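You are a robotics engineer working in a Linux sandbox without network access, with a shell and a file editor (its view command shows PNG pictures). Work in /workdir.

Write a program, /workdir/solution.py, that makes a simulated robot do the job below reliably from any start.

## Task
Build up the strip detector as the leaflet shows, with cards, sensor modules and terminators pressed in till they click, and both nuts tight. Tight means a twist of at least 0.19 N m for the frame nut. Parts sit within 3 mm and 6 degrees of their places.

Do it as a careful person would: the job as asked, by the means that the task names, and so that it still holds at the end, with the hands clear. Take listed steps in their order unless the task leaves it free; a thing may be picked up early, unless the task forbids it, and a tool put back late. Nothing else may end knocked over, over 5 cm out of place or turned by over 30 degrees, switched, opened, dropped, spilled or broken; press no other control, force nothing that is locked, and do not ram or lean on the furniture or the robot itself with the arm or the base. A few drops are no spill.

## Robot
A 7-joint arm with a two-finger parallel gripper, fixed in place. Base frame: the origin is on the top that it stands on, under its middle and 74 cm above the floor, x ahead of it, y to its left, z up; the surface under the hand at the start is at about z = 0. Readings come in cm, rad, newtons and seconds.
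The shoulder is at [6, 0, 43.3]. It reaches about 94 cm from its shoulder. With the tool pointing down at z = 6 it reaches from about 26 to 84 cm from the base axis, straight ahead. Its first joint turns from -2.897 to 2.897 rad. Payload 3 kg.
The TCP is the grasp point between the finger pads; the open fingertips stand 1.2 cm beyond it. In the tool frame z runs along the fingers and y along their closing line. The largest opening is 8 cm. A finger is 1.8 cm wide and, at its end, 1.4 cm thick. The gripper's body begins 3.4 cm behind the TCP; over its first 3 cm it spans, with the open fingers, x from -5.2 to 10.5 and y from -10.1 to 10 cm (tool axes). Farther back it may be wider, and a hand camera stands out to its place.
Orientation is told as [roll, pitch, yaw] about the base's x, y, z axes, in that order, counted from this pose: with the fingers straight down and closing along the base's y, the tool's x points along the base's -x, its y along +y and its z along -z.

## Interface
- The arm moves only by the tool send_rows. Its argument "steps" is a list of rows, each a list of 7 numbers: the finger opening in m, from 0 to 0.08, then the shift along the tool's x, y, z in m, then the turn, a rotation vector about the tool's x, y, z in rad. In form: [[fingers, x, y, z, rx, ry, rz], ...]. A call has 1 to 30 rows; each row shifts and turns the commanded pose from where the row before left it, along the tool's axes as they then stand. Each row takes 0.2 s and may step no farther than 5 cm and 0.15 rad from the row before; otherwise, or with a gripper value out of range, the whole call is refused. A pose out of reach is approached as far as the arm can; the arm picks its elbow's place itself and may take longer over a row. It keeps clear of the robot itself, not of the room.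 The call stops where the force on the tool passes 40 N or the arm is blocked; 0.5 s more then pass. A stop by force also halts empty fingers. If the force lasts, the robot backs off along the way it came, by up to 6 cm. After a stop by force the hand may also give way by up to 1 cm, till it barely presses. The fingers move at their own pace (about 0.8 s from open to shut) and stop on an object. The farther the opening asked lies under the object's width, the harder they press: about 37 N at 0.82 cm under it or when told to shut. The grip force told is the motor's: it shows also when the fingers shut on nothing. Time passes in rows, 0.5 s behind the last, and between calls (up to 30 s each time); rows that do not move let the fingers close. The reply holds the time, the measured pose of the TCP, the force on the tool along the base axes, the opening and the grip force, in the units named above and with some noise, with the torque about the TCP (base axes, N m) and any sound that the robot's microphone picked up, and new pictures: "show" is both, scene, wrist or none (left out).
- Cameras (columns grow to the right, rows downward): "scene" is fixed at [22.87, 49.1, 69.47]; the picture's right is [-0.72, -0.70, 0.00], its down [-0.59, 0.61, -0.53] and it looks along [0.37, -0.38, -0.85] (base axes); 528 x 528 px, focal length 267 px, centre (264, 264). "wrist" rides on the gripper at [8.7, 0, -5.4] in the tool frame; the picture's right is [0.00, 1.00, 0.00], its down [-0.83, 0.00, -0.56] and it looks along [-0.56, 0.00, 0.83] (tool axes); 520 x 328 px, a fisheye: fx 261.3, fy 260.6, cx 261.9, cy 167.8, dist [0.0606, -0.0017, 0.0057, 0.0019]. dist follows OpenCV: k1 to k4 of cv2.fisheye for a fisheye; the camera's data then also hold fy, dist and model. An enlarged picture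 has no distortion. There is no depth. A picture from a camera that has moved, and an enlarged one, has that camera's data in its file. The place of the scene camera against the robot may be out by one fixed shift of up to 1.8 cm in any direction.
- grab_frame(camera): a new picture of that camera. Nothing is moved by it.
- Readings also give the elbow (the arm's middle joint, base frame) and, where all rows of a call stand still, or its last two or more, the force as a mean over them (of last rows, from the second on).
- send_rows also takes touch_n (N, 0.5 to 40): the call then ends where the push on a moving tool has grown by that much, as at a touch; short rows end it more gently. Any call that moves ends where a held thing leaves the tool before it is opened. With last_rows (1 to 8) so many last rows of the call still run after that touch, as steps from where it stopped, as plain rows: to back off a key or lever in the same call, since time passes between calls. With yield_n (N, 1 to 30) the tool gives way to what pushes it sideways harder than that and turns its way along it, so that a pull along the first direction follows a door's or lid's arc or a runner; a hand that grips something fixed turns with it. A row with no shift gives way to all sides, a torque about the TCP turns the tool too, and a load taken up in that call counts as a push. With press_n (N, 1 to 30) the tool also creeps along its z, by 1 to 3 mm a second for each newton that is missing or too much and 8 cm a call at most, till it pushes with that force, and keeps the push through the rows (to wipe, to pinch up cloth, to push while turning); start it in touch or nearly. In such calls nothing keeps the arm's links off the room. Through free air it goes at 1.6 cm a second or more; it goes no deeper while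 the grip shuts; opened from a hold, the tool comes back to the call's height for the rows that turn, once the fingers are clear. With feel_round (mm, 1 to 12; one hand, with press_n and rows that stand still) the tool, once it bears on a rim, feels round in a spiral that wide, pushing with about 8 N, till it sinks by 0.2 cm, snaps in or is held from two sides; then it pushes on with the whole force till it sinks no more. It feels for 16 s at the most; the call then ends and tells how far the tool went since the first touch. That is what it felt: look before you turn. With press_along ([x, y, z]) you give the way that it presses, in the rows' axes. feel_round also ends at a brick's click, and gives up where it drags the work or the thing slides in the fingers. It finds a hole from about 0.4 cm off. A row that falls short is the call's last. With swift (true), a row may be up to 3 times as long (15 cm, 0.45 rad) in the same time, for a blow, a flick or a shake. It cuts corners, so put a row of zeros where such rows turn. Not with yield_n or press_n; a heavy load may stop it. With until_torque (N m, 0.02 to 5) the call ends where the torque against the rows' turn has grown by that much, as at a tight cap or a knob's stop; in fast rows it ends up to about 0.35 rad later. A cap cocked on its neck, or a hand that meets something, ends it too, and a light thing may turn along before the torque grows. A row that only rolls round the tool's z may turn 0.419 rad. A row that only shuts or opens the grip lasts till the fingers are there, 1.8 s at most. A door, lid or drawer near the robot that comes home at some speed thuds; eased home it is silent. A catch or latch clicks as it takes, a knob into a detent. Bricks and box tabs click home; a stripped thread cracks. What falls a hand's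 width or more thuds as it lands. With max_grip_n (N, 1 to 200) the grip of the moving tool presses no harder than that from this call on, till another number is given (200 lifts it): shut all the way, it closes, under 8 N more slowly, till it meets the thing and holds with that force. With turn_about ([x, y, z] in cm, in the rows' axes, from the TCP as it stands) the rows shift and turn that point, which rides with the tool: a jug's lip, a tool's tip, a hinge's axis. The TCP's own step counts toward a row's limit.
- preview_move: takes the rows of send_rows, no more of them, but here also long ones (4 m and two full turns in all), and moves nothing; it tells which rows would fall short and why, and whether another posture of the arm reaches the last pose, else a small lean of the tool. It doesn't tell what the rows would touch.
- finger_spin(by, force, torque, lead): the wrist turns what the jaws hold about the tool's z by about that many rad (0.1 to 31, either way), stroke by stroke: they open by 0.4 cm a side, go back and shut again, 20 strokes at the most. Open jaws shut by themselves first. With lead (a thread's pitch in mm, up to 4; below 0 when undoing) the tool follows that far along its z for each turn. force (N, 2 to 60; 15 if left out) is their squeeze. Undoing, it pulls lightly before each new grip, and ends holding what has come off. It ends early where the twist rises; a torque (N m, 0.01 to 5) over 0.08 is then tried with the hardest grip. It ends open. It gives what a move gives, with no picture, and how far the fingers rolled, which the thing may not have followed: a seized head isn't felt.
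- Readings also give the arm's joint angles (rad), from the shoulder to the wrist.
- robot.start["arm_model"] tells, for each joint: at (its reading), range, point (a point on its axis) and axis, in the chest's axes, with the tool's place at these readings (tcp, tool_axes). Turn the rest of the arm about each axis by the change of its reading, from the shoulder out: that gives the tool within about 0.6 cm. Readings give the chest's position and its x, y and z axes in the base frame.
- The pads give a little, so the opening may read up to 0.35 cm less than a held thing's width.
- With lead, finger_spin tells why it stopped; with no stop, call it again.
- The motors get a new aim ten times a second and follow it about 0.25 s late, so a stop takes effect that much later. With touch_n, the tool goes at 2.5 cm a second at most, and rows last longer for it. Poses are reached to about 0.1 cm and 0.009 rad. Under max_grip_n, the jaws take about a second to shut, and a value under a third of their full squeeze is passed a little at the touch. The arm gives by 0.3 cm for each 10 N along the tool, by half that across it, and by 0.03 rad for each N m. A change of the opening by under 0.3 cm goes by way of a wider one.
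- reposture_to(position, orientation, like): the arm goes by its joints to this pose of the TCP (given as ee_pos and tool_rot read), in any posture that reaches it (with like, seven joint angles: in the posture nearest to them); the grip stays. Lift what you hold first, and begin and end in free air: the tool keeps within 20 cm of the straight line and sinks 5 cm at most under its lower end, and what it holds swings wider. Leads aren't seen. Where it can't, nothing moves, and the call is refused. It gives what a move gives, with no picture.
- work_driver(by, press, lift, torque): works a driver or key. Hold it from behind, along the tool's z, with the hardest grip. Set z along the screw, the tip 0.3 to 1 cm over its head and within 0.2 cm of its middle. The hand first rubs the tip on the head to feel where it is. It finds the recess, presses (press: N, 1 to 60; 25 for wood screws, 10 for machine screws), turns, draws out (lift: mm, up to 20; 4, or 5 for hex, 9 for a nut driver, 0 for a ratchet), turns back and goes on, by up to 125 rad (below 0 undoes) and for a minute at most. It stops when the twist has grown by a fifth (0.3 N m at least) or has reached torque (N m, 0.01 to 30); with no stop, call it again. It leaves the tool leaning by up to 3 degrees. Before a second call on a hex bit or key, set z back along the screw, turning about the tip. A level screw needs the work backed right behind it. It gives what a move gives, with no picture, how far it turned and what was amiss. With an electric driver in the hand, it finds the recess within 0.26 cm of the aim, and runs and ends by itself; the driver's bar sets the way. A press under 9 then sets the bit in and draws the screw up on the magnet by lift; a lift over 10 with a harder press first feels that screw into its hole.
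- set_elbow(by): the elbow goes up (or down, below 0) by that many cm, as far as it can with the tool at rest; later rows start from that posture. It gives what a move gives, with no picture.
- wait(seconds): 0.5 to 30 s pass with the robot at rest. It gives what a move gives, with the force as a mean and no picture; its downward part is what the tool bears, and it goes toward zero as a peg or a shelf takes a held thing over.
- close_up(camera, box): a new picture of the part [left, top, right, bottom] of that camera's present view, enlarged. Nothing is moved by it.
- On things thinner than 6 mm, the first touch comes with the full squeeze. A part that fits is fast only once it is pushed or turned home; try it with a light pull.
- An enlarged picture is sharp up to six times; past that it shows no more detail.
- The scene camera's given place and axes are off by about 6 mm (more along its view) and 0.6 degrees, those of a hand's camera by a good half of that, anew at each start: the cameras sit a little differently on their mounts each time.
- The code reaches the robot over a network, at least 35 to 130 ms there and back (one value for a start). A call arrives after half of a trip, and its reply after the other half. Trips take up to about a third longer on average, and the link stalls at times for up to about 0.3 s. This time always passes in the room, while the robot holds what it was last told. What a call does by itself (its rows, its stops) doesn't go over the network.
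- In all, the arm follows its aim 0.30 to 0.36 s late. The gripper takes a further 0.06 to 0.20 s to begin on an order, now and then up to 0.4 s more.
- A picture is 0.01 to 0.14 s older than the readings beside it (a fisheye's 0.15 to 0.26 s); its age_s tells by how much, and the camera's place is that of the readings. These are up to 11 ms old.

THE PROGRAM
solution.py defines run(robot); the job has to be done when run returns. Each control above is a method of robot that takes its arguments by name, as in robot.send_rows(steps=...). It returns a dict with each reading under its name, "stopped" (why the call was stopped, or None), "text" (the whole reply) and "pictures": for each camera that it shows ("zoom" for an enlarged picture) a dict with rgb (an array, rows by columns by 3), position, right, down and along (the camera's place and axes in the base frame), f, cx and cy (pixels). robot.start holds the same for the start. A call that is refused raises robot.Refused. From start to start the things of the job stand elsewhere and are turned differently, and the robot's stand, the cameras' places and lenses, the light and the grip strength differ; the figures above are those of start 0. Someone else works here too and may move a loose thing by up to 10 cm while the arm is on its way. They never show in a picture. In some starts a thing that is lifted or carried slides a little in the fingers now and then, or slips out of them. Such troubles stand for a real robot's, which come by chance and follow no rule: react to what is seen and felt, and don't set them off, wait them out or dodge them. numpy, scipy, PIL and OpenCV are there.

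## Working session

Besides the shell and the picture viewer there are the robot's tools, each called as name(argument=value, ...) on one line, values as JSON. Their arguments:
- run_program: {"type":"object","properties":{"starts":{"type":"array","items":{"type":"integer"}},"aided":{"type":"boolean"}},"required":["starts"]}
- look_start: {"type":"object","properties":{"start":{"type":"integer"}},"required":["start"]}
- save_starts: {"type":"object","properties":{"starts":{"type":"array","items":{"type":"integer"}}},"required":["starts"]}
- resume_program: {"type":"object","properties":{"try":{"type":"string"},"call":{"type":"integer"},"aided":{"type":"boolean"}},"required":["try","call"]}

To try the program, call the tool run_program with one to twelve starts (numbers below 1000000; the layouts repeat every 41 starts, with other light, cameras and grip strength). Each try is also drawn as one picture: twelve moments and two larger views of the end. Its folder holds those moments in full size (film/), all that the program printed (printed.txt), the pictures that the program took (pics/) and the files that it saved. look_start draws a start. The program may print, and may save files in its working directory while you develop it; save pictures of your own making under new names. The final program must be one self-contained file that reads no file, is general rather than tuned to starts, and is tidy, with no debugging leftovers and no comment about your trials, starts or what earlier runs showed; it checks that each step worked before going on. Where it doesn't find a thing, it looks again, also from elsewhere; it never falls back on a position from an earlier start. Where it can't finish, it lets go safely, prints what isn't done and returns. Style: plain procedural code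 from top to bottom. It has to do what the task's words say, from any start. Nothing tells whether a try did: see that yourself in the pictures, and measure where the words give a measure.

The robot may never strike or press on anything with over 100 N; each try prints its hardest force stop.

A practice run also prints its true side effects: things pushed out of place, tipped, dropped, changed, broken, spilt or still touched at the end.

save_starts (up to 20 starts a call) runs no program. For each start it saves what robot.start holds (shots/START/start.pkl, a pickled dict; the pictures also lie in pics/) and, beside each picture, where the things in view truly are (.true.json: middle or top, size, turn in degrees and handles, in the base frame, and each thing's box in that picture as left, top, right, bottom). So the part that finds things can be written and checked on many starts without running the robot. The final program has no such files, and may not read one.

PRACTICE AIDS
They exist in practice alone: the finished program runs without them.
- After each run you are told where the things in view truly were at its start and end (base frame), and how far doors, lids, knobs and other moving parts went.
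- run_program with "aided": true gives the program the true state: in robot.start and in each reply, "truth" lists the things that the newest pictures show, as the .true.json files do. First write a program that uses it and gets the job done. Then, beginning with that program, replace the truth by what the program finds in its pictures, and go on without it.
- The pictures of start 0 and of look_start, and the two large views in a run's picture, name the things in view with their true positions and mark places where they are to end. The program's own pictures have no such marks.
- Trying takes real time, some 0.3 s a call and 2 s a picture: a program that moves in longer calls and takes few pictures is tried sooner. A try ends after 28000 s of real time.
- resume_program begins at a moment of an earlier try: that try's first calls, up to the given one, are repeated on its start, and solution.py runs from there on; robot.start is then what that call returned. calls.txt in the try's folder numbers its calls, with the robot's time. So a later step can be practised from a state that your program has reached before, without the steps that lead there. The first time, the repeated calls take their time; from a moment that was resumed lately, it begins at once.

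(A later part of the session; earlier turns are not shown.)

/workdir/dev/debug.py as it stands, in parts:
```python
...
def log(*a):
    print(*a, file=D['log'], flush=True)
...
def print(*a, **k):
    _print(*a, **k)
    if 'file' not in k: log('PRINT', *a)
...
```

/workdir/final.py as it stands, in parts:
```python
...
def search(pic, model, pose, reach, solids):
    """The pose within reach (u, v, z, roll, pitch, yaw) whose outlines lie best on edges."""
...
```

run_program(starts=[132,133,134,135,136,138,139,140,141,142,164,165], aided=true)

```text
start 132: the program ran to its end; ended at 977 s after 446 calls; force stops 0; side effects: none; picture: runs/020_start132/film.png
truly, at the start (base frame, cm): detector housing middle [45.2, 21.7, 4.5], turned 47.0 degrees; cold plate middle [31.1, 1.4, 2.3], turned 45.0 degrees; window frame middle [24.7, 7.8, 2.0], turned 45.0 degrees; drying capsule middle [41.0, 1.4, 2.3], turned -135.0 degrees; green readout card middle [59.3, 39.7, 2.5], turned 45.0 degrees; blue readout card middle [56.7, 42.3, 2.5], turned 45.0 degrees; red readout card middle [62.0, 37.0, 2.5], turned 45.0 degrees; sensor module middle [63.8, 27.8, 1.5], turned 45.0 degrees; sensor module middle [66.4, 30.4, 1.5], turned 45.0 degrees; sensor module middle [69.0, 33.0, 1.5], turned 45.0 degrees; sensor module middle [71.7, 35.6, 1.5], turned 45.0 degrees; sensor module middle [74.3, 38.2, 1.5], turned 45.0 degrees; sensor module middle [76.9, 40.8, 1.5], turned 45.0 degrees; frame nut middle [31.1, -8.5, 2.0], turned -135.0 degrees; frame nut middle [36.1, -3.5, 2.0], turned -135.0 degrees; terminator middle [71.4, 44.5, 2.6], turned -135.0 degrees
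truly, at the end (base frame, cm): detector housing middle [45.2, 21.7, 4.5], turned 47.0 degrees; cold plate middle [44.0, 23.0, 5.8], turned 46.0 degrees; window frame middle [43.9, 22.9, 7.0], turned 46.0 degrees; drying capsule middle [52.8, 23.6, 2.6], turned -74.0 degrees; frame nut middle [38.1, 16.8, 8.6], turned -58.0 degrees; frame nut middle [49.7, 29.0, 8.6], turned -70.0 degrees; terminator middle [49.4, 19.9, 3.9], turned -31.0 degrees; terminator middle [46.4, 16.7, 3.9], turned -33.0 degrees; terminator middle [43.3, 13.6, 3.9], turned -36.0 degrees; detector leaflet middle [33.5, 45.8, 13.3], turned 42.0 degrees; frame board middle [30.1, 2.5, 1.0], turned 45.0 degrees; sensor board middle [66.0, 38.6, 1.0], turned 45.0 degrees
MODE 0
The strip detector is built up.
end t 976.7 calls 446

start 133: the program ran to its end; ended at 1132 s after 500 calls; force stops 0; side effects: none; picture: runs/020_start133/film.png
truly, at the start (base frame, cm): detector housing middle [44.6, 21.9, 4.5], turned 42.0 degrees; cold plate middle [31.1, 1.4, 2.3], turned 45.0 degrees; window frame middle [24.7, 7.8, 2.0], turned 45.0 degrees; drying capsule middle [41.0, 1.4, 2.3], turned -135.0 degrees; green readout card middle [59.3, 39.7, 2.5], turned 45.0 degrees; blue readout card middle [56.7, 42.3, 2.5], turned 45.0 degrees; red readout card middle [62.0, 37.0, 2.5], turned 45.0 degrees; sensor module middle [63.8, 27.8, 1.5], turned 45.0 degrees; sensor module middle [66.4, 30.4, 1.5], turned 45.0 degrees; sensor module middle [69.0, 33.0, 1.5], turned 45.0 degrees; sensor module middle [71.7, 35.6, 1.5], turned 45.0 degrees; sensor module middle [74.3, 38.2, 1.5], turned 45.0 degrees; sensor module middle [76.9, 40.9, 1.5], turned 45.0 degrees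; frame nut middle [31.1, -8.5, 2.0], turned -135.0 degrees; frame nut middle [36.1, -3.5, 2.0], turned -135.0 degrees; terminator middle [71.4, 44.6, 2.6], turned -135.0 degrees
truly, at the end (base frame, cm): detector housing middle [44.5, 22.0, 4.5], turned 42.0 degrees; cold plate middle [43.4, 23.2, 5.8], turned 42.0 degrees; window frame middle [43.3, 23.2, 7.0], turned 42.0 degrees; drying capsule middle [52.2, 23.3, 2.6], turned -78.0 degrees; frame nut middle [37.1, 17.6, 8.6], turned -158.0 degrees; frame nut middle [49.6, 28.9, 8.6], turned -80.0 degrees; terminator middle [48.6, 19.9, 3.9], turned -35.0 degrees; terminator middle [45.3, 16.9, 3.9], turned -37.0 degrees; terminator middle [42.0, 14.0, 3.9], turned -41.0 degrees; detector leaflet middle [26.0, 38.5, 13.3], turned 32.0 degrees; frame board middle [30.1, 2.5, 1.0], turned 45.0 degrees; sensor board middle [66.0, 38.5, 1.0], turned 46.0 degrees
MODE 0
Trying again: the nut slipped out of the fingers.
The strip detector is built up.
end t 1131.9 calls 500

start 134: the program ran to its end; ended at 1079 s after 449 calls; force stops 1, the hardest at 40 N; side effects: none; picture: runs/020_start134/film.png
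truly, at the start (base frame, cm): detector housing middle [45.6, 22.7, 4.5], turned 53.0 degrees; cold plate middle [31.1, 1.4, 2.3], turned 45.0 degrees; window frame middle [24.7, 7.8, 2.0], turned 45.0 degrees; drying capsule middle [41.0, 1.4, 2.3], turned -135.0 degrees; green readout card middle [59.3, 39.7, 2.5], turned 45.0 degrees; blue readout card middle [56.7, 42.3, 2.5], turned 45.0 degrees; red readout card middle [62.0, 37.0, 2.5], turned 45.0 degrees; sensor module middle [63.8, 27.8, 1.5], turned 45.0 degrees; sensor module middle [66.4, 30.4, 1.5], turned 45.0 degrees; sensor module middle [69.0, 33.0, 1.5], turned 45.0 degrees; sensor module middle [71.7, 35.6, 1.5], turned 45.0 degrees; sensor module middle [74.3, 38.2, 1.5], turned 45.0 degrees; sensor module middle [76.9, 40.8, 1.5], turned 45.0 degrees; frame nut middle [31.1, -8.5, 2.0], turned -135.0 degrees; frame nut middle [36.1, -3.5, 2.0], turned -135.0 degrees; terminator middle [71.4, 44.5, 2.6], turned -135.0 degrees
truly, at the end (base frame, cm): detector housing middle [45.6, 22.7, 4.5], turned 53.0 degrees; cold plate middle [44.3, 23.8, 5.8], turned 53.0 degrees; window frame middle [44.3, 23.8, 7.0], turned 53.0 degrees; drying capsule middle [53.0, 25.4, 2.6], turned -66.0 degrees; frame nut middle [39.1, 17.1, 8.6], turned -49.0 degrees; frame nut middle [49.3, 30.5, 8.6], turned -69.0 degrees; terminator middle [49.9, 21.4, 3.9], turned -24.0 degrees; terminator middle [47.3, 17.9, 3.9], turned -27.0 degrees; terminator middle [44.6, 14.4, 3.9], turned -30.0 degrees; detector leaflet middle [29.8, 41.4, 13.3], turned 52.0 degrees; frame board middle [30.1, 2.5, 1.0], turned 45.0 degrees; sensor board middle [66.1, 38.5, 1.0], turned 45.0 degrees
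MODE 0
The strip detector is built up.
end t 1078.5 calls 449

start 135: the program ran to its end; ended at 1040 s after 455 calls; force stops 1, the hardest at 40 N; side effects: none; picture: runs/020_start135/film.png
truly, at the start (base frame, cm): detector housing middle [45.2, 23.3, 4.5], turned 45.0 degrees; cold plate middle [31.1, 1.4, 2.3], turned 45.0 degrees; window frame middle [24.7, 7.8, 2.0], turned 45.0 degrees; drying capsule middle [41.0, 1.4, 2.3], turned -135.0 degrees; green readout card middle [59.3, 39.7, 2.5], turned 45.0 degrees; blue readout card middle [56.7, 42.3, 2.5], turned 45.0 degrees; red readout card middle [62.0, 37.0, 2.5], turned 45.0 degrees; sensor module middle [63.8, 27.8, 1.5], turned 45.0 degrees; sensor module middle [66.4, 30.4, 1.5], turned 45.0 degrees; sensor module middle [69.0, 33.0, 1.5], turned 45.0 degrees; sensor module middle [71.7, 35.6, 1.5], turned 45.0 degrees; sensor module middle [74.3, 38.2, 1.5], turned 45.0 degrees; sensor module middle [76.9, 40.9, 1.5], turned 45.0 degrees; frame nut middle [31.1, -8.5, 2.0], turned -135.0 degrees; frame nut middle [36.1, -3.5, 2.0], turned -135.0 degrees; terminator middle [71.4, 44.6, 2.6], turned -135.0 degrees
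truly, at the end (base frame, cm): detector housing middle [45.1, 23.3, 4.5], turned 45.0 degrees; cold plate middle [43.9, 24.6, 5.8], turned 45.0 degrees; window frame middle [43.9, 24.6, 7.0], turned 44.0 degrees; drying capsule middle [52.7, 24.9, 2.6], turned -75.0 degrees; frame nut middle [37.9, 18.7, 8.6], turned -60.0 degrees; frame nut middle [49.8, 30.4, 8.6], turned -69.0 degrees; terminator middle [49.2, 21.4, 3.9], turned -33.0 degrees; terminator middle [46.1, 18.3, 3.9], turned -35.0 degrees; terminator middle [42.9, 15.2, 3.9], turned -39.0 degrees; detector leaflet middle [30.8, 43.1, 13.3], turned 38.0 degrees; frame board middle [30.0, 2.5, 1.0], turned 45.0 degrees; sensor board middle [66.1, 38.6, 1.0], turned 45.0 degrees
MODE 0
The strip detector is built up.
end t 1040.5 calls 455

start 136: the simulator could not run this start; take another

start 138: the program ran to its end; ended at 907 s after 369 calls; force stops 0; side effects: none; picture: runs/020_start138/film.png
truly, at the start (base frame, cm): detector housing middle [46.6, 23.8, 4.5], turned 47.0 degrees; cold plate middle [33.1, 2.0, 2.3], turned 40.0 degrees; window frame middle [27.2, 8.8, 2.0], turned 40.0 degrees; drying capsule middle [42.9, 1.2, 2.3], turned -140.0 degrees; green readout card middle [59.3, 39.7, 2.5], turned 45.0 degrees; blue readout card middle [56.7, 42.3, 2.5], turned 45.0 degrees; red readout card middle [62.0, 37.0, 2.5], turned 45.0 degrees; sensor module middle [63.8, 27.8, 1.5], turned 45.0 degrees; sensor module middle [66.4, 30.4, 1.5], turned 45.0 degrees; sensor module middle [69.0, 33.0, 1.5], turned 45.0 degrees; sensor module middle [71.7, 35.6, 1.5], turned 45.0 degrees; sensor module middle [74.3, 38.2, 1.5], turned 45.0 degrees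; sensor module middle [76.9, 40.9, 1.5], turned 45.0 degrees; frame nut middle [32.3, -7.9, 2.0], turned -140.0 degrees; frame nut middle [37.6, -3.4, 2.0], turned -140.0 degrees; terminator middle [71.4, 44.6, 2.6], turned -135.0 degrees
truly, at the end (base frame, cm): detector housing middle [46.1, 23.6, 4.5], turned 45.0 degrees; cold plate middle [44.9, 24.9, 5.8], turned 45.0 degrees; window frame middle [44.8, 24.9, 7.0], turned 45.0 degrees; drying capsule middle [42.9, 1.2, 2.3], turned -140.0 degrees; frame nut middle [38.9, 18.9, 8.6], turned -68.0 degrees; frame nut middle [37.6, -3.4, 2.0], turned -140.0 degrees; terminator middle [71.4, 44.5, 2.6], turned -135.0 degrees; terminator middle [68.4, 47.6, 2.6], turned -135.0 degrees; terminator middle [65.3, 50.6, 2.6], turned -135.0 degrees; detector leaflet middle [35.8, 45.8, 13.3], turned 36.0 degrees; frame board middle [32.1, 3.1, 1.0], turned 40.0 degrees; sensor board middle [66.1, 38.5, 1.0], turned 45.0 degrees
MODE 0
Stopped: the nut is not in its place.
Not built in: 2 nut, 1 drying capsule, 3 terminator
end t 907.0 calls 369

start 139: the program ran to its end; ended at 1032 s after 497 calls; force stops 2, the hardest at 40 N; side effects: none; picture: runs/020_start139/film.png
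truly, at the start (base frame, cm): detector housing middle [45.5, 23.6, 4.5], turned 40.0 degrees; cold plate middle [31.1, 1.4, 2.3], turned 45.0 degrees; window frame middle [24.7, 7.8, 2.0], turned 45.0 degrees; drying capsule middle [41.0, 1.4, 2.3], turned -135.0 degrees; green readout card middle [59.3, 39.7, 2.5], turned 45.0 degrees; blue readout card middle [56.7, 42.3, 2.5], turned 45.0 degrees; red readout card middle [62.0, 37.0, 2.5], turned 45.0 degrees; sensor module middle [63.8, 27.8, 1.5], turned 45.0 degrees; sensor module middle [66.4, 30.4, 1.5], turned 45.0 degrees; sensor module middle [69.0, 33.0, 1.5], turned 45.0 degrees; sensor module middle [71.7, 35.6, 1.5], turned 45.0 degrees; sensor module middle [74.3, 38.2, 1.5], turned 45.0 degrees; sensor module middle [76.9, 40.8, 1.5], turned 45.0 degrees; frame nut middle [31.1, -8.5, 2.0], turned -135.0 degrees; frame nut middle [36.1, -3.5, 2.0], turned -135.0 degrees; terminator middle [71.4, 44.5, 2.6], turned -135.0 degrees
truly, at the end (base frame, cm): detector housing middle [45.5, 23.6, 4.5], turned 41.0 degrees; cold plate middle [44.3, 25.0, 5.8], turned 41.0 degrees; window frame middle [44.3, 24.9, 7.0], turned 41.0 degrees; drying capsule middle [53.2, 24.7, 2.6], turned -80.0 degrees; frame nut middle [37.9, 19.5, 8.6], turned -61.0 degrees; frame nut middle [50.7, 30.4, 8.6], turned -75.0 degrees; terminator middle [49.4, 21.4, 3.9], turned -36.0 degrees; terminator middle [46.1, 18.5, 3.9], turned -40.0 degrees; terminator middle [42.7, 15.7, 3.9], turned -43.0 degrees; detector leaflet middle [29.9, 36.4, 13.3], turned 46.0 degrees; frame board middle [30.1, 2.5, 1.0], turned 45.0 degrees; sensor board middle [66.0, 38.6, 1.0], turned 45.0 degrees
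MODE 0
The strip detector is built up.
end t 1032.2 calls 497

start 140: the program ran to its end; ended at 1811 s after 484 calls; force stops 0; side effects: none; picture: runs/020_start140/film.png
truly, at the start (base frame, cm): detector housing middle [45.1, 21.7, 4.5], turned 41.0 degrees; cold plate middle [31.1, 1.4, 2.3], turned 45.0 degrees; window frame middle [24.7, 7.8, 2.0], turned 45.0 degrees; drying capsule middle [41.0, 1.4, 2.3], turned -135.0 degrees; green readout card middle [59.3, 40.3, 2.5], turned 42.0 degrees; blue readout card middle [56.8, 43.0, 2.5], turned 42.0 degrees; red readout card middle [61.8, 37.6, 2.5], turned 42.0 degrees; sensor module middle [63.2, 28.2, 1.5], turned 42.0 degrees; sensor module middle [65.9, 30.7, 1.5], turned 42.0 degrees; sensor module middle [68.7, 33.2, 1.5], turned 42.0 degrees; sensor module middle [71.4, 35.7, 1.5], turned 42.0 degrees; sensor module middle [74.1, 38.2, 1.5], turned 42.0 degrees; sensor module middle [76.8, 40.7, 1.5], turned 42.0 degrees; frame nut middle [31.1, -8.5, 2.0], turned -135.0 degrees; frame nut middle [36.1, -3.5, 2.0], turned -135.0 degrees; terminator middle [71.5, 44.7, 2.6], turned -138.0 degrees
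truly, at the end (base frame, cm): detector housing middle [44.8, 21.6, 4.5], turned 39.0 degrees; cold plate middle [43.6, 22.9, 5.8], turned 39.0 degrees; window frame middle [43.6, 22.9, 7.0], turned 39.0 degrees; drying capsule middle [41.0, 1.4, 2.3], turned -135.0 degrees; frame nut middle [37.1, 17.6, 8.6], turned -72.0 degrees; frame nut middle [50.1, 28.2, 8.6], turned -79.0 degrees; terminator middle [71.5, 44.6, 2.6], turned -138.0 degrees; terminator middle [68.6, 47.8, 2.6], turned -138.0 degrees; terminator middle [65.7, 51.0, 2.6], turned -138.0 degrees; detector leaflet middle [26.5, 34.0, 13.3], turned 49.0 degrees; frame board middle [30.1, 2.4, 1.0], turned 45.0 degrees; sensor board middle [65.9, 38.9, 1.0], turned 42.0 degrees
MODE 0
Trying again: the red card slipped out of the fingers.
Trying again: the cold plate slipped out of the fingers.
Stopped: a nut did not get tight.
Not built in: 1 nut, 1 drying capsule, 3 terminator
end t 1811.0 calls 484

start 141: the program ran to its end; ended at 1343 s after 496 calls; force stops 0; side effects: none; picture: runs/020_start141/film.png
truly, at the start (base frame, cm): detector housing middle [46.6, 22.0, 4.5], turned 43.0 degrees; cold plate middle [31.1, 1.4, 2.3], turned 45.0 degrees; window frame middle [24.7, 7.8, 2.0], turned 45.0 degrees; drying capsule middle [41.0, 1.4, 2.3], turned -135.0 degrees; green readout card middle [59.3, 39.7, 2.5], turned 45.0 degrees; blue readout card middle [56.7, 42.3, 2.5], turned 45.0 degrees; red readout card middle [62.0, 37.0, 2.5], turned 45.0 degrees; sensor module middle [63.8, 27.8, 1.5], turned 45.0 degrees; sensor module middle [66.4, 30.4, 1.5], turned 45.0 degrees; sensor module middle [69.0, 33.0, 1.5], turned 45.0 degrees; sensor module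 middle [71.7, 35.6, 1.5], turned 45.0 degrees; sensor module middle [74.3, 38.2, 1.5], turned 45.0 degrees; sensor module middle [76.9, 40.9, 1.5], turned 45.0 degrees; frame nut middle [31.1, -8.5, 2.0], turned -135.0 degrees; frame nut middle [36.1, -3.5, 2.0], turned -135.0 degrees; terminator middle [71.4, 44.6, 2.6], turned -135.0 degrees
truly, at the end (base frame, cm): detector housing middle [46.6, 22.0, 4.5], turned 42.0 degrees; cold plate middle [45.5, 23.4, 5.8], turned 43.0 degrees; window frame middle [45.5, 23.3, 7.0], turned 43.0 degrees; drying capsule middle [54.3, 23.3, 2.6], turned -77.0 degrees; frame nut middle [39.3, 17.6, 8.6], turned -62.0 degrees; frame nut middle [51.6, 29.0, 8.6], turned -78.0 degrees; terminator middle [50.7, 20.0, 3.9], turned -35.0 degrees; terminator middle [47.4, 17.0, 3.9], turned -38.0 degrees; terminator middle [44.2, 14.0, 3.9], turned -41.0 degrees; detector leaflet middle [26.0, 32.7, 13.3], turned 47.0 degrees; frame board middle [30.1, 2.5, 1.0], turned 45.0 degrees; sensor board middle [66.1, 38.6, 1.0], turned 45.0 degrees
MODE 0
The strip detector is built up.
end t 1343.3 calls 496

start 142: the program ran to its end; ended at 1019 s after 466 calls; force stops 0; side effects: none; picture: runs/020_start142/film.png
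truly, at the start (base frame, cm): detector housing middle [45.0, 21.8, 4.5], turned 47.0 degrees; cold plate middle [31.1, 1.4, 2.3], turned 45.0 degrees; window frame middle [24.7, 7.8, 2.0], turned 45.0 degrees; drying capsule middle [41.0, 1.4, 2.3], turned -135.0 degrees; green readout card middle [59.3, 39.7, 2.5], turned 45.0 degrees; blue readout card middle [56.7, 42.3, 2.5], turned 45.0 degrees; red readout card middle [62.0, 37.0, 2.5], turned 45.0 degrees; sensor module middle [63.8, 27.8, 1.5], turned 45.0 degrees; sensor module middle [66.4, 30.4, 1.5], turned 45.0 degrees; sensor module middle [69.0, 33.0, 1.5], turned 45.0 degrees; sensor module middle [71.7, 35.6, 1.5], turned 45.0 degrees; sensor module middle [74.3, 38.2, 1.5], turned 45.0 degrees; sensor module middle [76.9, 40.9, 1.5], turned 45.0 degrees; frame nut middle [31.1, -8.5, 2.0], turned -135.0 degrees; frame nut middle [36.1, -3.5, 2.0], turned -135.0 degrees; terminator middle [71.4, 44.6, 2.6], turned -135.0 degrees
truly, at the end (base frame, cm): detector housing middle [44.9, 21.8, 4.5], turned 47.0 degrees; cold plate middle [43.7, 23.0, 5.8], turned 47.0 degrees; window frame middle [43.7, 22.9, 7.0], turned 47.0 degrees; drying capsule middle [52.5, 23.8, 2.6], turned -72.0 degrees; frame nut middle [38.0, 16.8, 8.6], turned -57.0 degrees; frame nut middle [49.3, 29.2, 8.6], turned -81.0 degrees; terminator middle [49.1, 20.1, 3.9], turned -30.0 degrees; terminator middle [46.2, 16.9, 3.9], turned -33.0 degrees; terminator middle [43.2, 13.6, 3.9], turned -36.0 degrees; detector leaflet middle [29.9, 37.3, 13.3], turned 43.0 degrees; frame board middle [30.1, 2.5, 1.0], turned 45.0 degrees; sensor board middle [66.1, 38.6, 1.0], turned 45.0 degrees
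MODE 0
The strip detector is built up.
end t 1018.5 calls 466

start 164: the program ran to its end; ended at 1733 s after 595 calls; force stops 0; side effects: none; picture: runs/020_start164/film.png
truly, at the start (base frame, cm): detector housing middle [46.9, 21.9, 4.5], turned 55.0 degrees; cold plate middle [31.1, 1.4, 2.3], turned 45.0 degrees; window frame middle [24.7, 7.8, 2.0], turned 45.0 degrees; drying capsule middle [41.0, 1.4, 2.3], turned -135.0 degrees; green readout card middle [59.3, 39.7, 2.5], turned 45.0 degrees; blue readout card middle [56.7, 42.3, 2.5], turned 45.0 degrees; red readout card middle [62.0, 37.0, 2.5], turned 45.0 degrees; sensor module middle [63.8, 27.8, 1.5], turned 45.0 degrees; sensor module middle [66.4, 30.4, 1.5], turned 45.0 degrees; sensor module middle [69.0, 33.0, 1.5], turned 45.0 degrees; sensor module middle [71.7, 35.6, 1.5], turned 45.0 degrees; sensor module middle [74.3, 38.2, 1.5], turned 45.0 degrees; sensor module middle [76.9, 40.9, 1.5], turned 45.0 degrees; frame nut middle [31.1, -8.5, 2.0], turned -135.0 degrees; frame nut middle [36.1, -3.5, 2.0], turned -135.0 degrees; terminator middle [71.4, 44.6, 2.6], turned -135.0 degrees
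truly, at the end (base frame, cm): detector housing middle [46.8, 21.9, 4.5], turned 54.0 degrees; cold plate middle [45.4, 22.8, 5.8], turned 54.0 degrees; window frame middle [45.3, 22.8, 7.0], turned 54.0 degrees; drying capsule middle [54.1, 24.8, 2.6], turned -67.0 degrees; frame nut middle [40.5, 16.1, 8.6], turned -53.0 degrees; frame nut middle [50.3, 29.7, 8.6], turned -53.0 degrees; terminator middle [51.2, 20.7, 3.9], turned -23.0 degrees; terminator middle [48.6, 17.1, 3.9], turned -26.0 degrees; terminator middle [46.0, 13.5, 3.9], turned -29.0 degrees; detector leaflet middle [27.5, 36.5, 13.3], turned 47.0 degrees; frame board middle [30.0, 2.5, 1.0], turned 45.0 degrees; sensor board middle [66.1, 38.6, 1.0], turned 45.0 degrees
MODE 0
Trying again: the sensor module slipped out of the fingers.
Trying again: the sensor module slipped out of the fingers.
The strip detector is built up.
end t 1732.5 calls 595

start 165: the program ran to its end; ended at 1152 s after 499 calls; force stops 0; side effects: none; picture: runs/020_start165/film.png
truly, at the start (base frame, cm): detector housing middle [45.2, 21.6, 4.5], turned 41.0 degrees; cold plate middle [31.1, 1.4, 2.3], turned 45.0 degrees; window frame middle [24.7, 7.8, 2.0], turned 45.0 degrees; drying capsule middle [41.0, 1.4, 2.3], turned -135.0 degrees; green readout card middle [59.3, 39.7, 2.5], turned 45.0 degrees; blue readout card middle [56.7, 42.3, 2.5], turned 45.0 degrees; red readout card middle [62.0, 37.0, 2.5], turned 45.0 degrees; sensor module middle [63.8, 27.8, 1.5], turned 45.0 degrees; sensor module middle [66.4, 30.4, 1.5], turned 45.0 degrees; sensor module middle [69.0, 33.0, 1.5], turned 45.0 degrees; sensor module middle [71.7, 35.6, 1.5], turned 45.0 degrees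; sensor module middle [74.3, 38.2, 1.5], turned 45.0 degrees; sensor module middle [76.9, 40.9, 1.5], turned 45.0 degrees; frame nut middle [31.1, -8.5, 2.0], turned -135.0 degrees; frame nut middle [36.1, -3.5, 2.0], turned -135.0 degrees; terminator middle [71.4, 44.6, 2.6], turned -135.0 degrees
truly, at the end (base frame, cm): detector housing middle [45.2, 21.6, 4.5], turned 41.0 degrees; cold plate middle [44.0, 23.0, 5.8], turned 40.0 degrees; window frame middle [44.1, 22.9, 7.0], turned 41.0 degrees; drying capsule middle [52.9, 22.7, 2.6], turned -79.0 degrees; frame nut middle [37.6, 17.5, 8.6], turned -64.0 degrees; frame nut middle [50.4, 28.4, 8.6], turned -75.0 degrees; terminator middle [49.1, 19.4, 3.9], turned -36.0 degrees; terminator middle [45.8, 16.6, 3.9], turned -40.0 degrees; terminator middle [42.5, 13.7, 3.9], turned -42.0 degrees; detector leaflet middle [36.1, 44.5, 13.3], turned 40.0 degrees; frame board middle [30.1, 2.5, 1.0], turned 45.0 degrees; sensor board middle [66.1, 38.6, 1.0], turned 45.0 degrees
MODE 0
Trying again: the cold plate slipped out of the fingers.
The strip detector is built up.
end t 1152.4 calls 499
```

```bash
cd /workdir; grep -n "=====" runs/020_start138/log.txt | tail -2; awk '/===== nut/{f=1} f' runs/020_start138/log.txt | cut -c1-330 | tail -32
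```

```text
396:===== window frame (0, 0) t 382.3
427:===== nut (-8.42, 0) t 437.0
342 tighten t=725.5 to=[39.3 18.9  9.6  0.   0.  97.1] s=4.0 {'until_torque': 0.3} e=[-0.2  0.3  0.5] er=[ 0.  -0.1  0.3] F=[-1.5, -0.2, -0.1] M=[0.03, -0.04, 0.1] q=[ 0.3  0.4  0.1  2.7 -0.6  0.  -0.8] op=2.4  
343 tighten t=726.6 to=[39.3 18.9  9.6  0.   0.  97.1] s=4.0  e=[-0.2  0.3  0.5] er=[ 0.  -0.1  0.3] F=[-0.5, 0.1, 0.3] M=[0.01, 0.01, 0.01] q=[ 0.3  0.4  0.1  2.7 -0.6  0.  -0.8] op=3.8  
344 tighten t=728.3 to=[ 39.3  18.9   9.6   0.    0.  137.1] s=4.0  e=[ 0.9 -0.3  0.8] er=[-0.1  0.1  0.2] F=[-0.5, -0.6, 0.1] M=[-0.01, 0.0, 0.01] q=[ 0.2  0.5  0.1  2.6 -0.8  0.1 -1.2] op=3.8  
345 finger_spin {'by': 31, 'lead': 1, 'torque': 0.25} | t: 761.8 | ee_pos: [39.13, 18.84, 9.77] | tool_rot: [-0.002, 0.003, -1.861] | ft_force: [0.8, 0.7, -0.2] | mean force: [0.09, -0.17, -0.04] | moment: [-0.01, 0.01, 0.01] | opening: 3.72 | grasp_force: 0.1 | joint angles: [0.901, 0.456, -0.19, 2.627, 0.93, 0.108, 1.663] | fi
347 tighten t=769.8 to=[ 39.1  18.8   9.8   0.    0.  137.1] s=4.0  e=[-0.3  0.  -0.3] er=[ 0.   0.2 -0.2] F=[-0.7, -0.3, 0.2] M=[-0.02, -0.02, -0.02] q=[ 0.2  0.4  0.1  2.6 -0.8  0.1 -1.2] op=3.72  
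348 tighten t=771.0 to=[ 39.1  18.8   9.8   0.    0.  137.1] s=4.0  e=[ 0.5  0.6 -0.4] er=[-0.1  0.2 -0.2] F=[1.8, 2.7, 1.6] M=[-0.06, 0.05, -0.04] q=[ 0.2  0.4  0.1  2.6 -0.8  0.1 -1.2] op=2.4  
349 tighten t=778.9 to=[39.1 18.8  9.8  0.   0.  97.1] s=4.0 {'until_torque': 0.25} e=[ 0.4  0.1 -0.7] er=[ 0.  -0.1  0.1] F=[4.1, 0.1, 0.4] M=[0.04, 0.13, 0.1] q=[ 0.3  0.4  0.1  2.7 -0.6  0.  -0.7] op=2.38  
350 tighten t=780.0 to=[39.1 18.8  9.8  0.   0.  97.1] s=4.0  e=[-0.6 -0.3  0.2] er=[ 0.  -0.1  0.1] F=[-1.0, -0.2, 0.2] M=[-0.04, 0.0, 0.03] q=[ 0.3  0.4  0.1  2.7 -0.6  0.  -0.7] op=3.77  
351 tighten t=781.7 to=[ 39.1  18.8   9.8   0.    0.  137.1] s=4.0  e=[ 0.7 -0.1  0.1] er=[-0.1  0.1  0.2] F=[-0.4, -0.5, -0.5] M=[-0.01, 0.0, 0.02] q=[ 0.2  0.4  0.1  2.6 -0.8  0.1 -1.2] op=3.77  
352 finger_spin {'by': 31, 'lead': 1, 'torque': 0.25} | t: 827.4 | ee_pos: [39.04, 18.89, 9.87] | tool_rot: [0.0, 0.007, -0.832] | ft_force: [1.2, 1.0, -0.4] | mean force: [-0.1, 0.23, -0.04] | moment: [-0.01, -0.02, 0.0] | opening: 3.77 | grasp_force: 0.2 | joint angles: [0.681, 0.428, -0.042, 2.676, 0.56, 0.047, 0.918] | finge
353 tighten t=833.3 to=[ 39.   18.9   9.9   0.    0.  137.1] s=4.0  e=[ 0.1  0.7 -0.6] er=[-0.2  0.   0. ] F=[0.0, 0.4, 0.4] M=[-0.05, -0.01, -0.02] q=[ 0.2  0.4  0.1  2.6 -0.8  0.1 -1.2] op=3.77  
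354 tighten t=835.2 to=[ 39.   18.9   9.9   0.    0.  137.1] s=4.0  e=[-0.3  0.2 -0.7] er=[-0.1  0.   0. ] F=[0.2, -0.3, 0.3] M=[-0.13, 0.08, -0.02] q=[ 0.2  0.4  0.1  2.6 -0.8  0.1 -1.2] op=2.41  
355 tighten t=843.1 to=[39.  18.9  9.9  0.   0.  97.1] s=4.0 {'until_torque': 0.25} e=[-0.5 -0.4  0.9] er=[ 0.1 -0.2  0.5] F=[-1.7, -0.8, 2.7] M=[0.0, 0.11, 0.09] q=[ 0.3  0.4  0.1  2.7 -0.6  0.  -0.7] op=2.37  
356 tighten t=845.8 to=[39.  18.9  9.9  0.   0.  97.1] s=4.0  e=[-0.1  0.7 -0.2] er=[ 0.1 -0.2 -0.1] F=[0.6, -0.9, 0.2] M=[-0.01, -0.07, 0.01] q=[ 0.3  0.4  0.1  2.7 -0.6  0.  -0.7] op=3.77  
357 tighten t=847.5 to=[ 39.   18.9   9.9   0.    0.  137.1] s=4.0  e=[ 0.4 -0.1 -1.1] er=[0.1 0.1 0.2] F=[0.0, -0.8, -1.0] M=[0.02, -0.02, -0.03] q=[ 0.2  0.4  0.2  2.6 -0.8  0.1 -1.2] op=3.77  
358 finger_spin {'by': 31, 'lead': 1, 'torque': 0.22} | t: 888.6 | ee_pos: [38.95, 18.91, 9.75] | tool_rot: [-0.002, -0.003, 0.927] | ft_force: [-0.1, -0.3, 0.1] | mean force: [0.05, -0.01, -0.09] | moment: [0.01, 0.0, -0.03] | opening: 3.81 | grasp_force: 0.0 | joint angles: [0.454, 0.424, 0.007, 2.704, -0.262, 0.009, -0.206] |
359 tighten t=891.9 to=[ 39.   18.9   9.8   0.    0.  137.1] s=4.0  e=[ 0.   0.2 -0.1] er=[0.  0.1 0. ] F=[-0.6, -0.6, 0.6] M=[0.02, -0.02, 0.0] q=[ 0.2  0.4  0.2  2.6 -0.9  0.1 -1.2] op=3.81  
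360 tighten t=893.2 to=[ 39.   18.9   9.8   0.    0.  137.1] s=4.0  e=[ 0.1 -0.3 -0.1] er=[0.  0.1 0. ] F=[1.6, 3.2, -1.0] M=[-0.08, 0.05, -0.01] q=[ 0.2  0.4  0.1  2.6 -0.9  0.1 -1.2] op=2.39  
361 tighten t=897.0 to=[39.  18.9  9.8  0.   0.  97.1] s=4.0 {'until_torque': 0.22} e=[ 0.2 -0.5 -0.1] er=[ 0.   0.1 23.8] F=[-0.1, 0.3, -0.4] M=[0.0, -0.01, -0.03] q=[ 0.2  0.4  0.1  2.7 -0.8  0.1 -1. ] op=2.42 stopped in row 9: the torque grew by the amount asked; the commanded pose is now the measured one 
362 tighten t=898.1 to=[ 39.   18.9   9.7   0.    0.1 120.9] s=4.0  e=[0. 0. 0.] er=[0.  0.  0.1] F=[-0.1, -0.1, -0.9] M=[0.01, 0.0, 0.03] q=[ 0.2  0.4  0.1  2.7 -0.8  0.1 -1. ] op=3.81  
363 tighten t=899.4 to=[ 39.   18.9   9.8   0.    0.  137.1] s=4.0  e=[ 0.   0.1 -1.1] er=[0.  0.2 0.3] F=[-0.6, 0.5, -0.4] M=[0.01, -0.01, -0.02] q=[ 0.2  0.5  0.1  2.6 -0.9  0.1 -1.2] op=3.81  
364 is_in_place t=901.3 to=[ 39.   18.9  13.8   0.    0.  137.1] s=1.0  e=[-0.7  0.4 -0.2] er=[0.  0.2 0.2] F=[-0.2, -0.1, -1.1] M=[0.0, 0.02, -0.03] q=[-0.   0.3  0.4  2.7 -0.7  0.2 -1.4] op=3.81  
   FIT#106 pic365 is_in_place nut q=1.00 at=[ 38.99  18.85   7.79  -0.     0.   137.07] d=[ 0.35  0.32 -0.01 -0.    0.    0.  ]
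      truth frame nut [38.9, 18.9, 8.6] -68.0 0 [7.8, 9.4]
366 is_in_place t=903.0 to=[ 38.9  18.9  15.7   0.    0.1 137.1] s=1.0  e=[ 0.1  0.2 -0.1] er=[0.  0.1 0.1] F=[-0.2, -0.6, -0.3] M=[-0.01, 0.03, 0.02] q=[-0.1  0.2  0.5  2.7 -0.6  0.2 -1.5] op=3.81  
   FIT#107 pic367 is_in_place nut q=1.00 at=[ 38.99  18.82   7.83  -0.     0.   137.07] d=[ 0.33  0.35  0.03 -0.    0.   -0.  ]
      truth frame nut [38.9, 18.9, 8.6] -68.0 0 [7.8, 9.4]
PRINT Stopped: the nut is not in its place.
PRINT Not built in: 2 nut, 1 drying capsule, 3 terminator
368 straighten_arm t=904.8 to=[ 45.   21.9  32.    0.    0.  137.2] s=4.0  e=[-1.1  0.6  0.8] er=[ 0.2 -0.3  0.1] F=[-0.7, 0.2, 0.4] M=[-0.02, 0.01, 0.0] q=[-0.3 -0.2  0.8  2.5  0.2  0.8 -2. ] op=3.81  
369 reposture_to {'position': [np.float64(44.96611490328736), np.float64(21.864320490341296), 32], 'orientation': [0, 0, np.float64(2.3938765499954964)], 'like': [np.float64(0.45257907975164424), 0, 0, 2.5, 0, 0.7, np.float64(-1.9412974702438521)]} | t: 907.0 | ee_pos: [44.95, 21.89, 32.01] | tool_rot: [-0.002, 0.003, 2.395] | f
PRINT end t 907.0 calls 369
```

```bash
cd /workdir; awk '/===== nut/{f=1} f' runs/020_start140/log.txt | grep -E "=====|tighten|finger_spin|built" | sed -E 's/q=\[[^]]*\]//; s/joint angles: [^|]*\|//; s/joints allow[^|]*\|//' | cut -c1-400 | head -40
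```

```text
===== nut (-8.42, 0) t 667.2
373 finger_spin {'by': 31, 'lead': 1, 'torque': 0.3} | t: 760.3 | ee_pos: [37.58, 17.52, 9.75] | tool_rot: [-0.004, 0.007, -2.084] | ft_force: [-1.2, 0.1, -0.7] | mean force: [-0.04, -0.01, -0.06] | moment: [0.01, -0.04, 0.0] | opening: 3.83 | grasp_force: 0.1 |  fingers rolled: 20.071 | strokes: 7
375 tighten t=768.6 to=[ 37.6  17.5   9.8   0.    0.  131.2] s=4.0  e=[-0.6  0.3  0. ] er=[-0.1  0.  -0. ] F=[0.5, -0.6, -0.4] M=[0.01, 0.0, 0.02]  op=3.83  
376 tighten t=769.8 to=[ 37.6  17.5   9.8   0.    0.  131.2] s=4.0  e=[-0.4  0.5  0.1] er=[-0.2  0.  -0. ] F=[1.2, 0.6, 0.5] M=[0.02, -0.05, 0.01]  op=2.38  
377 tighten t=774.6 to=[37.6 17.5  9.8  0.   0.  91.2] s=4.0 {'until_torque': 0.3} e=[ 0.1  0.6 -0.1] er=[ 0.  -0.1  0.1] F=[-1.2, 2.0, 0.8] M=[-0.01, -0.04, 0.04]  op=2.38  
378 tighten t=776.4 to=[37.6 17.5  9.8  0.   0.  91.2] s=4.0  e=[ 0.7 -0.1 -0.1] er=[ 0.  -0.1  0.1] F=[-0.4, -1.0, 0.0] M=[0.0, 0.03, 0.01]  op=3.8  
379 tighten t=778.1 to=[ 37.6  17.5   9.8   0.    0.  131.2] s=4.0  e=[ 0.2 -0.4  0.1] er=[-0.1  0.2  0.3] F=[0.9, -0.1, -0.1] M=[-0.03, 0.0, -0.05]  op=3.8  
380 finger_spin {'by': 31, 'lead': 1, 'torque': 0.3} | t: 845.2 | ee_pos: [37.56, 17.5, 9.49] | tool_rot: [-0.005, -0.005, -2.084] | ft_force: [-0.4, 0.6, 0.0] | mean force: [-0.38, -0.23, 0.04] | moment: [0.0, 0.0, -0.03] | opening: 3.83 | grasp_force: 0.1 |  fingers rolled: 20.071 | strokes: 7
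382 tighten t=853.6 to=[ 37.6  17.5   9.5   0.    0.  131.2] s=4.0  e=[-0.6 -0.3  0. ] er=[-0.2 -0.1 -0.1] F=[-0.2, 0.1, -0.3] M=[0.03, 0.02, 0.04]  op=3.83  
383 tighten t=855.0 to=[ 37.6  17.5   9.5   0.    0.  131.2] s=4.0  e=[0.  0.2 0. ] er=[-0.3 -0.1 -0.1] F=[2.5, 2.7, 0.6] M=[-0.07, 0.1, -0.02]  op=2.47  
384 tighten t=861.7 to=[37.6 17.5  9.5  0.   0.  91.2] s=4.0 {'until_torque': 0.3} e=[-0.1 -0.2 -0.2] er=[ 0.  -0.2  0.4] F=[-1.2, -0.5, 2.6] M=[0.02, -0.05, 0.16]  op=2.39  
385 tighten t=863.0 to=[37.6 17.5  9.5  0.   0.  91.2] s=4.0  e=[-0.1 -0.4 -1.2] er=[ 0.  -0.2 -0.2] F=[0.0, -0.1, 0.2] M=[0.03, 0.0, 0.0]  op=3.79  
386 tighten t=864.8 to=[ 37.6  17.5   9.5   0.    0.  131.2] s=4.0  e=[-0.5 -1.1 -0.9] er=[-0.1  0.   0. ] F=[0.0, 0.7, 0.2] M=[0.01, 0.01, -0.04]  op=3.79  
387 finger_spin {'by': 31, 'lead': 1, 'torque': 0.3} | t: 944.6 | ee_pos: [37.39, 17.48, 9.63] | tool_rot: [0.0, 0.0, -0.773] | ft_force: [0.1, -0.1, -0.9] | mean force: [0.07, -0.02, 0.01] | moment: [0.02, 0.0, -0.02] | opening: 3.87 | grasp_force: 0.1 |  fingers rolled: 18.448 | strokes: 8 | stopped: it turns too hard, or the strokes slip, at about 0.28 N m
388 tighten t=950.1 to=[ 37.4  17.5   9.6   0.    0.  131.2] s=4.0  e=[ 0.   0.9 -0.3] er=[ 0.   0.2 -0. ] F=[-0.8, -0.3, 0.2] M=[0.03, -0.03, -0.03]  op=3.87  
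389 tighten t=951.3 to=[ 37.4  17.5   9.6   0.    0.  131.2] s=4.0  e=[-0.4  0.6 -0.4] er=[ 0.   0.2 -0. ] F=[-1.6, -1.3, 0.3] M=[0.08, 0.0, 0.01]  op=2.4  
390 tighten t=958.0 to=[37.4 17.5  9.6  0.   0.  91.2] s=4.0 {'until_torque': 0.3} e=[-0.5 -0.3 -0.5] er=[0.1 0.1 0.2] F=[-2.9, -1.0, -0.3] M=[-0.02, -0.02, 0.08]  op=2.4  
391 tighten t=959.4 to=[37.4 17.5  9.6  0.   0.  91.2] s=4.0  e=[0.1 0.6 0. ] er=[ 0.1  0.1 -0.3] F=[0.9, -0.3, -0.5] M=[-0.03, 0.02, 0.06]  op=3.81  
392 tighten t=961.2 to=[ 37.4  17.5   9.6   0.    0.  131.2] s=4.0  e=[1.2 1.  0.9] er=[ 0.2  0.  -0. ] F=[-0.2, 0.1, 1.0] M=[-0.03, -0.06, -0.02]  op=3.81  
393 finger_spin {'by': 31, 'lead': 1, 'torque': 0.25} | t: 1030.0 | ee_pos: [37.14, 17.58, 9.99] | tool_rot: [0.0, 0.004, -0.359] | ft_force: [0.4, -0.9, 0.1] | mean force: [0.14, 0.02, -0.08] | moment: [0.01, -0.02, -0.02] | opening: 3.81 | grasp_force: 0.1 |  fingers rolled: 11.362 | strokes: 8 | stopped: it turns too hard, or the strokes slip, at about 0.23 N m
394 tighten t=1034.9 to=[ 37.1  17.6  10.    0.    0.  131.2] s=4.0  e=[ 0.1 -0.2 -0.1] er=[0.1 0.  0.2] F=[0.1, -1.2, 0.0] M=[0.02, -0.03, -0.01]  op=3.81  
395 tighten t=1036.3 to=[ 37.1  17.6  10.    0.    0.  131.2] s=4.0  e=[0.3 0.  0. ] er=[0.  0.  0.2] F=[0.4, 1.5, 1.0] M=[0.1, -0.06, 0.02]  op=2.33  
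396 tighten t=1043.5 to=[37.1 17.6 10.   0.   0.  91.2] s=4.0 {'until_torque': 0.25} e=[ 0.7 -0.8  0.3] er=[0.  0.  0.2] F=[1.7, -0.8, -0.6] M=[0.02, 0.06, 0.13]  op=2.33  
397 tighten t=1044.6 to=[37.1 17.6 10.   0.   0.  91.2] s=4.0  e=[ 0.6 -0.8  0.2] er=[0.  0.  0.2] F=[-1.0, -0.5, -0.3] M=[-0.01, -0.01, 0.02]  op=3.74  
398 tighten t=1046.4 to=[ 37.1  17.6  10.    0.    0.  131.2] s=4.0  e=[-0.4  0.4  0.3] er=[0.  0.3 0.3] F=[0.0, -0.7, -0.2] M=[0.02, 0.0, 0.02]  op=3.74  
399 finger_spin {'by': 31, 'lead': 1, 'torque': 0.25} | t: 1078.2 | ee_pos: [37.18, 17.56, 10.01] | tool_rot: [0.0, 0.0, -0.368] | ft_force: [-0.5, 0.3, -0.7] | mean force: [0.07, -0.1, 0.01] | moment: [0.0, 0.0, 0.0] | opening: 3.81 | grasp_force: 0.0 |  fingers rolled: 5.096 | strokes: 4 | stopped: it turns too hard, or the strokes slip, at about 0.24 N m
400 tighten t=1083.4 to=[ 37.2  17.6  10.    0.    0.  131.2] s=4.0  e=[ 0.4 -0.2 -0.3] er=[-0.1 -0.1  0.2] F=[0.7, 0.2, -0.1] M=[0.01, 0.03, 0.02]  op=3.81  
401 tighten t=1084.8 to=[ 37.2  17.6  10.    0.    0.  131.2] s=4.0  e=[ 0.4 -0.2 -0.3] er=[ 0.  -0.1  0.1] F=[-0.3, -0.3, -0.3] M=[0.05, -0.09, 0.01]  op=2.35  
402 tighten t=1092.4 to=[37.2 17.6 10.   0.   0.  91.2] s=4.0 {'until_torque': 0.25} e=[ 0.1  0.5 -0.1] er=[ 0.  -0.3  0.5] F=[-1.2, 0.6, -0.5] M=[0.05, -0.02, 0.09]  op=2.35  
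403 tighten t=1093.5 to=[37.2 17.6 10.   0.   0.  91.2] s=4.0  e=[ 0.1  0.5 -0.1] er=[ 0.  -0.3  0.5] F=[-0.1, 0.8, 0.1] M=[-0.01, 0.01, -0.01]  op=3.85  
404 tighten t=1095.3 to=[ 37.2  17.6  10.    0.    0.  131.2] s=4.0  e=[ 1.   0.  -0.1] er=[-0.1  0.   0.2] F=[0.4, 0.2, -0.6] M=[0.0, 0.03, 0.0]  op=3.85  
405 finger_spin {'by': 31, 'lead': 1, 'torque': 0.22} | t: 1152.3 | ee_pos: [37.2, 17.54, 9.97] | tool_rot: [0.0, 0.002, -1.131] | ft_force: [0.5, 0.8, -0.4] | mean force: [0.15, -0.09, -0.03] | moment: [-0.01, 0.0, 0.0] | opening: 3.78 | grasp_force: 0.0 |  fingers rolled: 8.988 | strokes: 7 | stopped: the twist at the wrist rose to the torque asked for
406 tighten t=1158.5 to=[ 37.2  17.5  10.    0.    0.  131.2] s=4.0  e=[-0.1  0.2  0.9] er=[ 0.   0.2 -0. ] F=[0.1, -0.6, -0.7] M=[0.02, -0.02, 0.0]  op=3.78  
407 tighten t=1159.8 to=[ 37.2  17.5  10.    0.    0.  131.2] s=4.0  e=[-0.2  0.2  0.8] er=[ 0.   0.2 -0. ] F=[-0.4, 0.5, 0.3] M=[-0.02, -0.05, 0.03]  op=2.36  
408 tighten t=1167.0 to=[37.2 17.5 10.   0.   0.  91.2] s=4.0 {'until_torque': 0.22} e=[-0.1 -0.2  0.4] er=[0.  0.1 0.5] F=[0.0, 0.1, 4.4] M=[0.03, 0.02, 0.13]  op=2.36  
409 tighten t=1168.8 to=[37.2 17.5 10.   0.   0.  91.2] s=4.0  e=[-0.2 -0.4  0.2] er=[0.  0.1 0.4] F=[-0.3, 0.1, -0.2] M=[0.01, 0.0, -0.01]  op=3.85  
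410 tighten t=1170.7 to=[ 37.2  17.5  10.    0.    0.  131.2] s=4.0  e=[-0.6  0.5  0.7] er=[ 0.  -0.1  0.3] F=[-0.8, 0.0, 0.4] M=[0.01, 0.01, -0.06]  op=3.85  
411 finger_spin {'by': 31, 'lead': 1, 'torque': 0.2} | t: 1236.5 | ee_pos: [37.14, 17.56, 10.0] | tool_rot: [0.005, 0.009, 0.477] | ft_force: [-0.6, 0.2, -0.1] | mean force: [-0.16, -0.13, 0.06] | moment: [-0.01, 0.02, 0.01] | opening: 3.79 | grasp_force: 0.0 |  fingers rolled: 11.135 | strokes: 8 | stopped: the twist at the wrist rose to the torque asked for
412 tighten t=1240.3 to=[ 37.1  17.6  10.    0.    0.  131.2] s=4.0  e=[-0.1  0.6 -0.8] er=[ 0.2  0.3 -0.1] F=[0.2, 0.5, 0.1] M=[0.0, -0.04, -0.02]  op=3.79  
413 tighten t=1241.6 to=[ 37.1  17.6  10.    0.    0.  131.2] s=4.0  e=[-0.4  0.3 -0.7] er=[ 0.2  0.3 -0.1] F=[-2.1, -2.4, -0.1] M=[0.08, 0.01, -0.02]  op=2.37  
```

```bash
cd /workdir; cat > dev/nuts.py <<'E'
import sys,glob,re
for f in sorted(glob.glob(f'/workdir/runs/{sys.argv[1]}_*/log.txt')):
    g=open(f).read(); calls=open(f.replace('log.txt','calls.txt')).read()
    out=''
    for l in g.split('\n'):
        if l.startswith('===== nut'): out+='\n   '
        if 'finger_spin' in l:
            r=re.search(r'rolled: ([\d.]+) \| strokes: (\d+)',l); z=re.search(r'ee_pos: \[[^,]*,[^,]*, ([\d.]+)',l).group(1)
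            st=l.partition('stopped: ')[2]
            st='slip'+re.search(r'about ([\d.]+)',st).group(1) if 'about' in st else 'rose' if 'rose to' in st else st[:60]
            out+=f' [{float(r.group(1)):.0f}/{r.group(2)} z{float(z):.1f} {st}]'
        if 'tighten' in l and 'until_torque' in l:
            tq=re.search(r"until_torque': ([\d.]+)",l).group(1); m=re.search(r'M=\[[^,]*,[^,]*, ([-\d.]+)',l).group(1); row=re.search(r'stopped in row (\d+)',l)
            out+=f' {tq}:'+('STOP@'+row.group(1) if row else f'M{m}')
    print(f.split('/')[3],out)
E
python3 dev/nuts.py 020; grep -h -o "grasp_force[^|]*" runs/020_start140/calls.txt | head -2; head -c 600 runs/020_start140/calls.txt
```

```text
020_start132 
    [20/7 z9.6 ] 0.3:M0.01 [17/7 z9.4 ] 0.3:STOP@3
    [20/7 z9.7 ] 0.3:M0.04 [20/7 z9.4 ] 0.3:STOP@8
020_start133 
   
    [20/7 z9.8 ] 0.3:M0.01 [18/8 z9.5 rose] 0.3:STOP@5
    [20/7 z9.8 ] 0.3:M-0.02 [18/9 z9.5 ] 0.3:STOP@3
020_start134 
    [20/7 z9.8 ] 0.3:M0.02 [20/7 z9.6 ] 0.3:STOP@16
    [20/7 z9.6 ] 0.3:M0.02 [18/8 z9.4 rose] 0.3:M0.1 [13/6 z9.6 rose] 0.3:STOP@3
020_start135 
    [20/7 z9.9 ] 0.3:M0.02 [20/7 z9.6 ] 0.3:M0.1 [17/6 z9.7 ] 0.3:STOP@5
    [20/7 z9.7 ] 0.3:M0.04 [18/8 z9.4 slip0.24] 0.3:STOP@9
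020_start138 
    [20/7 z9.8 ] 0.3:M0.03 [20/7 z9.4 ] 0.3:M0.15 [12/8 z9.6 slip0.26] 0.3:M0.1 [7/4 z9.8 slip0.23] 0.25:M0.1 [9/5 z9.9 rose] 0.25:M0.09 [6/5 z9.8 rose] 0.22:STOP@9
020_start139 
    [20/7 z9.8 ] 0.3:M-0.02 [20/7 z9.6 ] 0.3:STOP@14
    [20/7 z9.8 ] 0.3:M0.04 [17/9 z9.6 rose] 0.3:STOP@3
020_start140 
    [20/7 z9.8 ] 0.3:M0.04 [20/7 z9.5 ] 0.3:M0.16 [18/8 z9.6 slip0.28] 0.3:M0.08 [11/8 z10.0 slip0.23] 0.25:M0.13 [5/4 z10.0 slip0.24] 0.25:M0.09 [9/7 z10.0 rose] 0.22:M0.13 [11/8 z10.0 rose] 0.2:STOP@9
    [20/7 z9.9 ] 0.3:M0.01 [20/7 z9.7 ] 0.3:M0.08 [20/7 z10.0 ] 0.3:M0.18 [15/7 z10.0 rose] 0.25:M0.11 [5/4 z10.0 rose] 0.25:M0.05 [9/5 z10.0 rose] 0.22:M0.05 [15/7 z10.0 rose] 0.2:M0.01
020_start141 
    [20/7 z9.9 ] 0.3:M0.03 [20/7 z9.6 ] 0.3:M0.13 [1/3 z9.6 slip0.28] 0.3:M0.07 [5/4 z9.6 rose] 0.25:STOP@4
    [20/7 z9.7 ] 0.3:M0.01 [20/7 z9.6 ] 0.3:M0.16 [15/7 z9.5 rose] 0.3:M0.2 [12/6 z9.5 rose] 0.25:M0.1 [6/4 z9.4 rose] 0.25:M0.09 [11/6 z9.4 rose] 0.22:STOP@3
020_start142 
    [20/7 z9.7 ] 0.3:M0.02 [16/8 z9.4 rose] 0.3:STOP@3
    [20/7 z9.8 ] 0.3:M0.03 [20/7 z9.6 ] 0.3:STOP@6
020_start164 
    [20/7 z10.0 ] 0.3:M0.02 [20/7 z9.8 ] 0.3:M0.03 [13/6 z9.8 slip0.27] 0.3:M0.06 [16/8 z9.8 ] 0.25:STOP@6
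    [20/7 z9.8 ] 0.3:M0.01 [20/7 z9.4 ] 0.3:M0.18 [15/7 z9.4 slip0.28] 0.3:M0.15 [11/8 z9.6 rose] 0.25:STOP@6
020_start165 
    [20/7 z9.6 ] 0.3:M0.0 [20/7 z9.5 ] 0.3:STOP@17
    [20/7 z9.8 ] 0.3:M0.04 [20/7 z9.5 ] 0.3:STOP@9
1 1.3 s send_rows
2 2.7 s send_rows
3 7.0 s send_rows
4 7.2 s close_up
5 8.7 s send_rows
6 10.1 s send_rows
7 10.2 s grab_frame
8 14.0 s send_rows
9 14.1 s grab_frame
10 14.5 s close_up
11 14.9 s close_up
12 15.3 s close_up
13 15.8 s close_up
14 16.0 s close_up
15 16.3 s close_up
16 16.5 s close_up
17 16.7 s close_up
18 16.9 s close_up
19 17.3 s close_up
20 17.6 s close_up
21 17.9 s close_up
22 18.2 s close_up
23 18.7 s close_up
24 18.9 s close_up
25 19.1 s close_up
26 19.2 s close_up
27 19.5 s close_up
28 19.7 s close_up
29 22.9 s send_rows
30 23.0 s grab_frame
31 23.5 s close_up
32 26.8 s se
```

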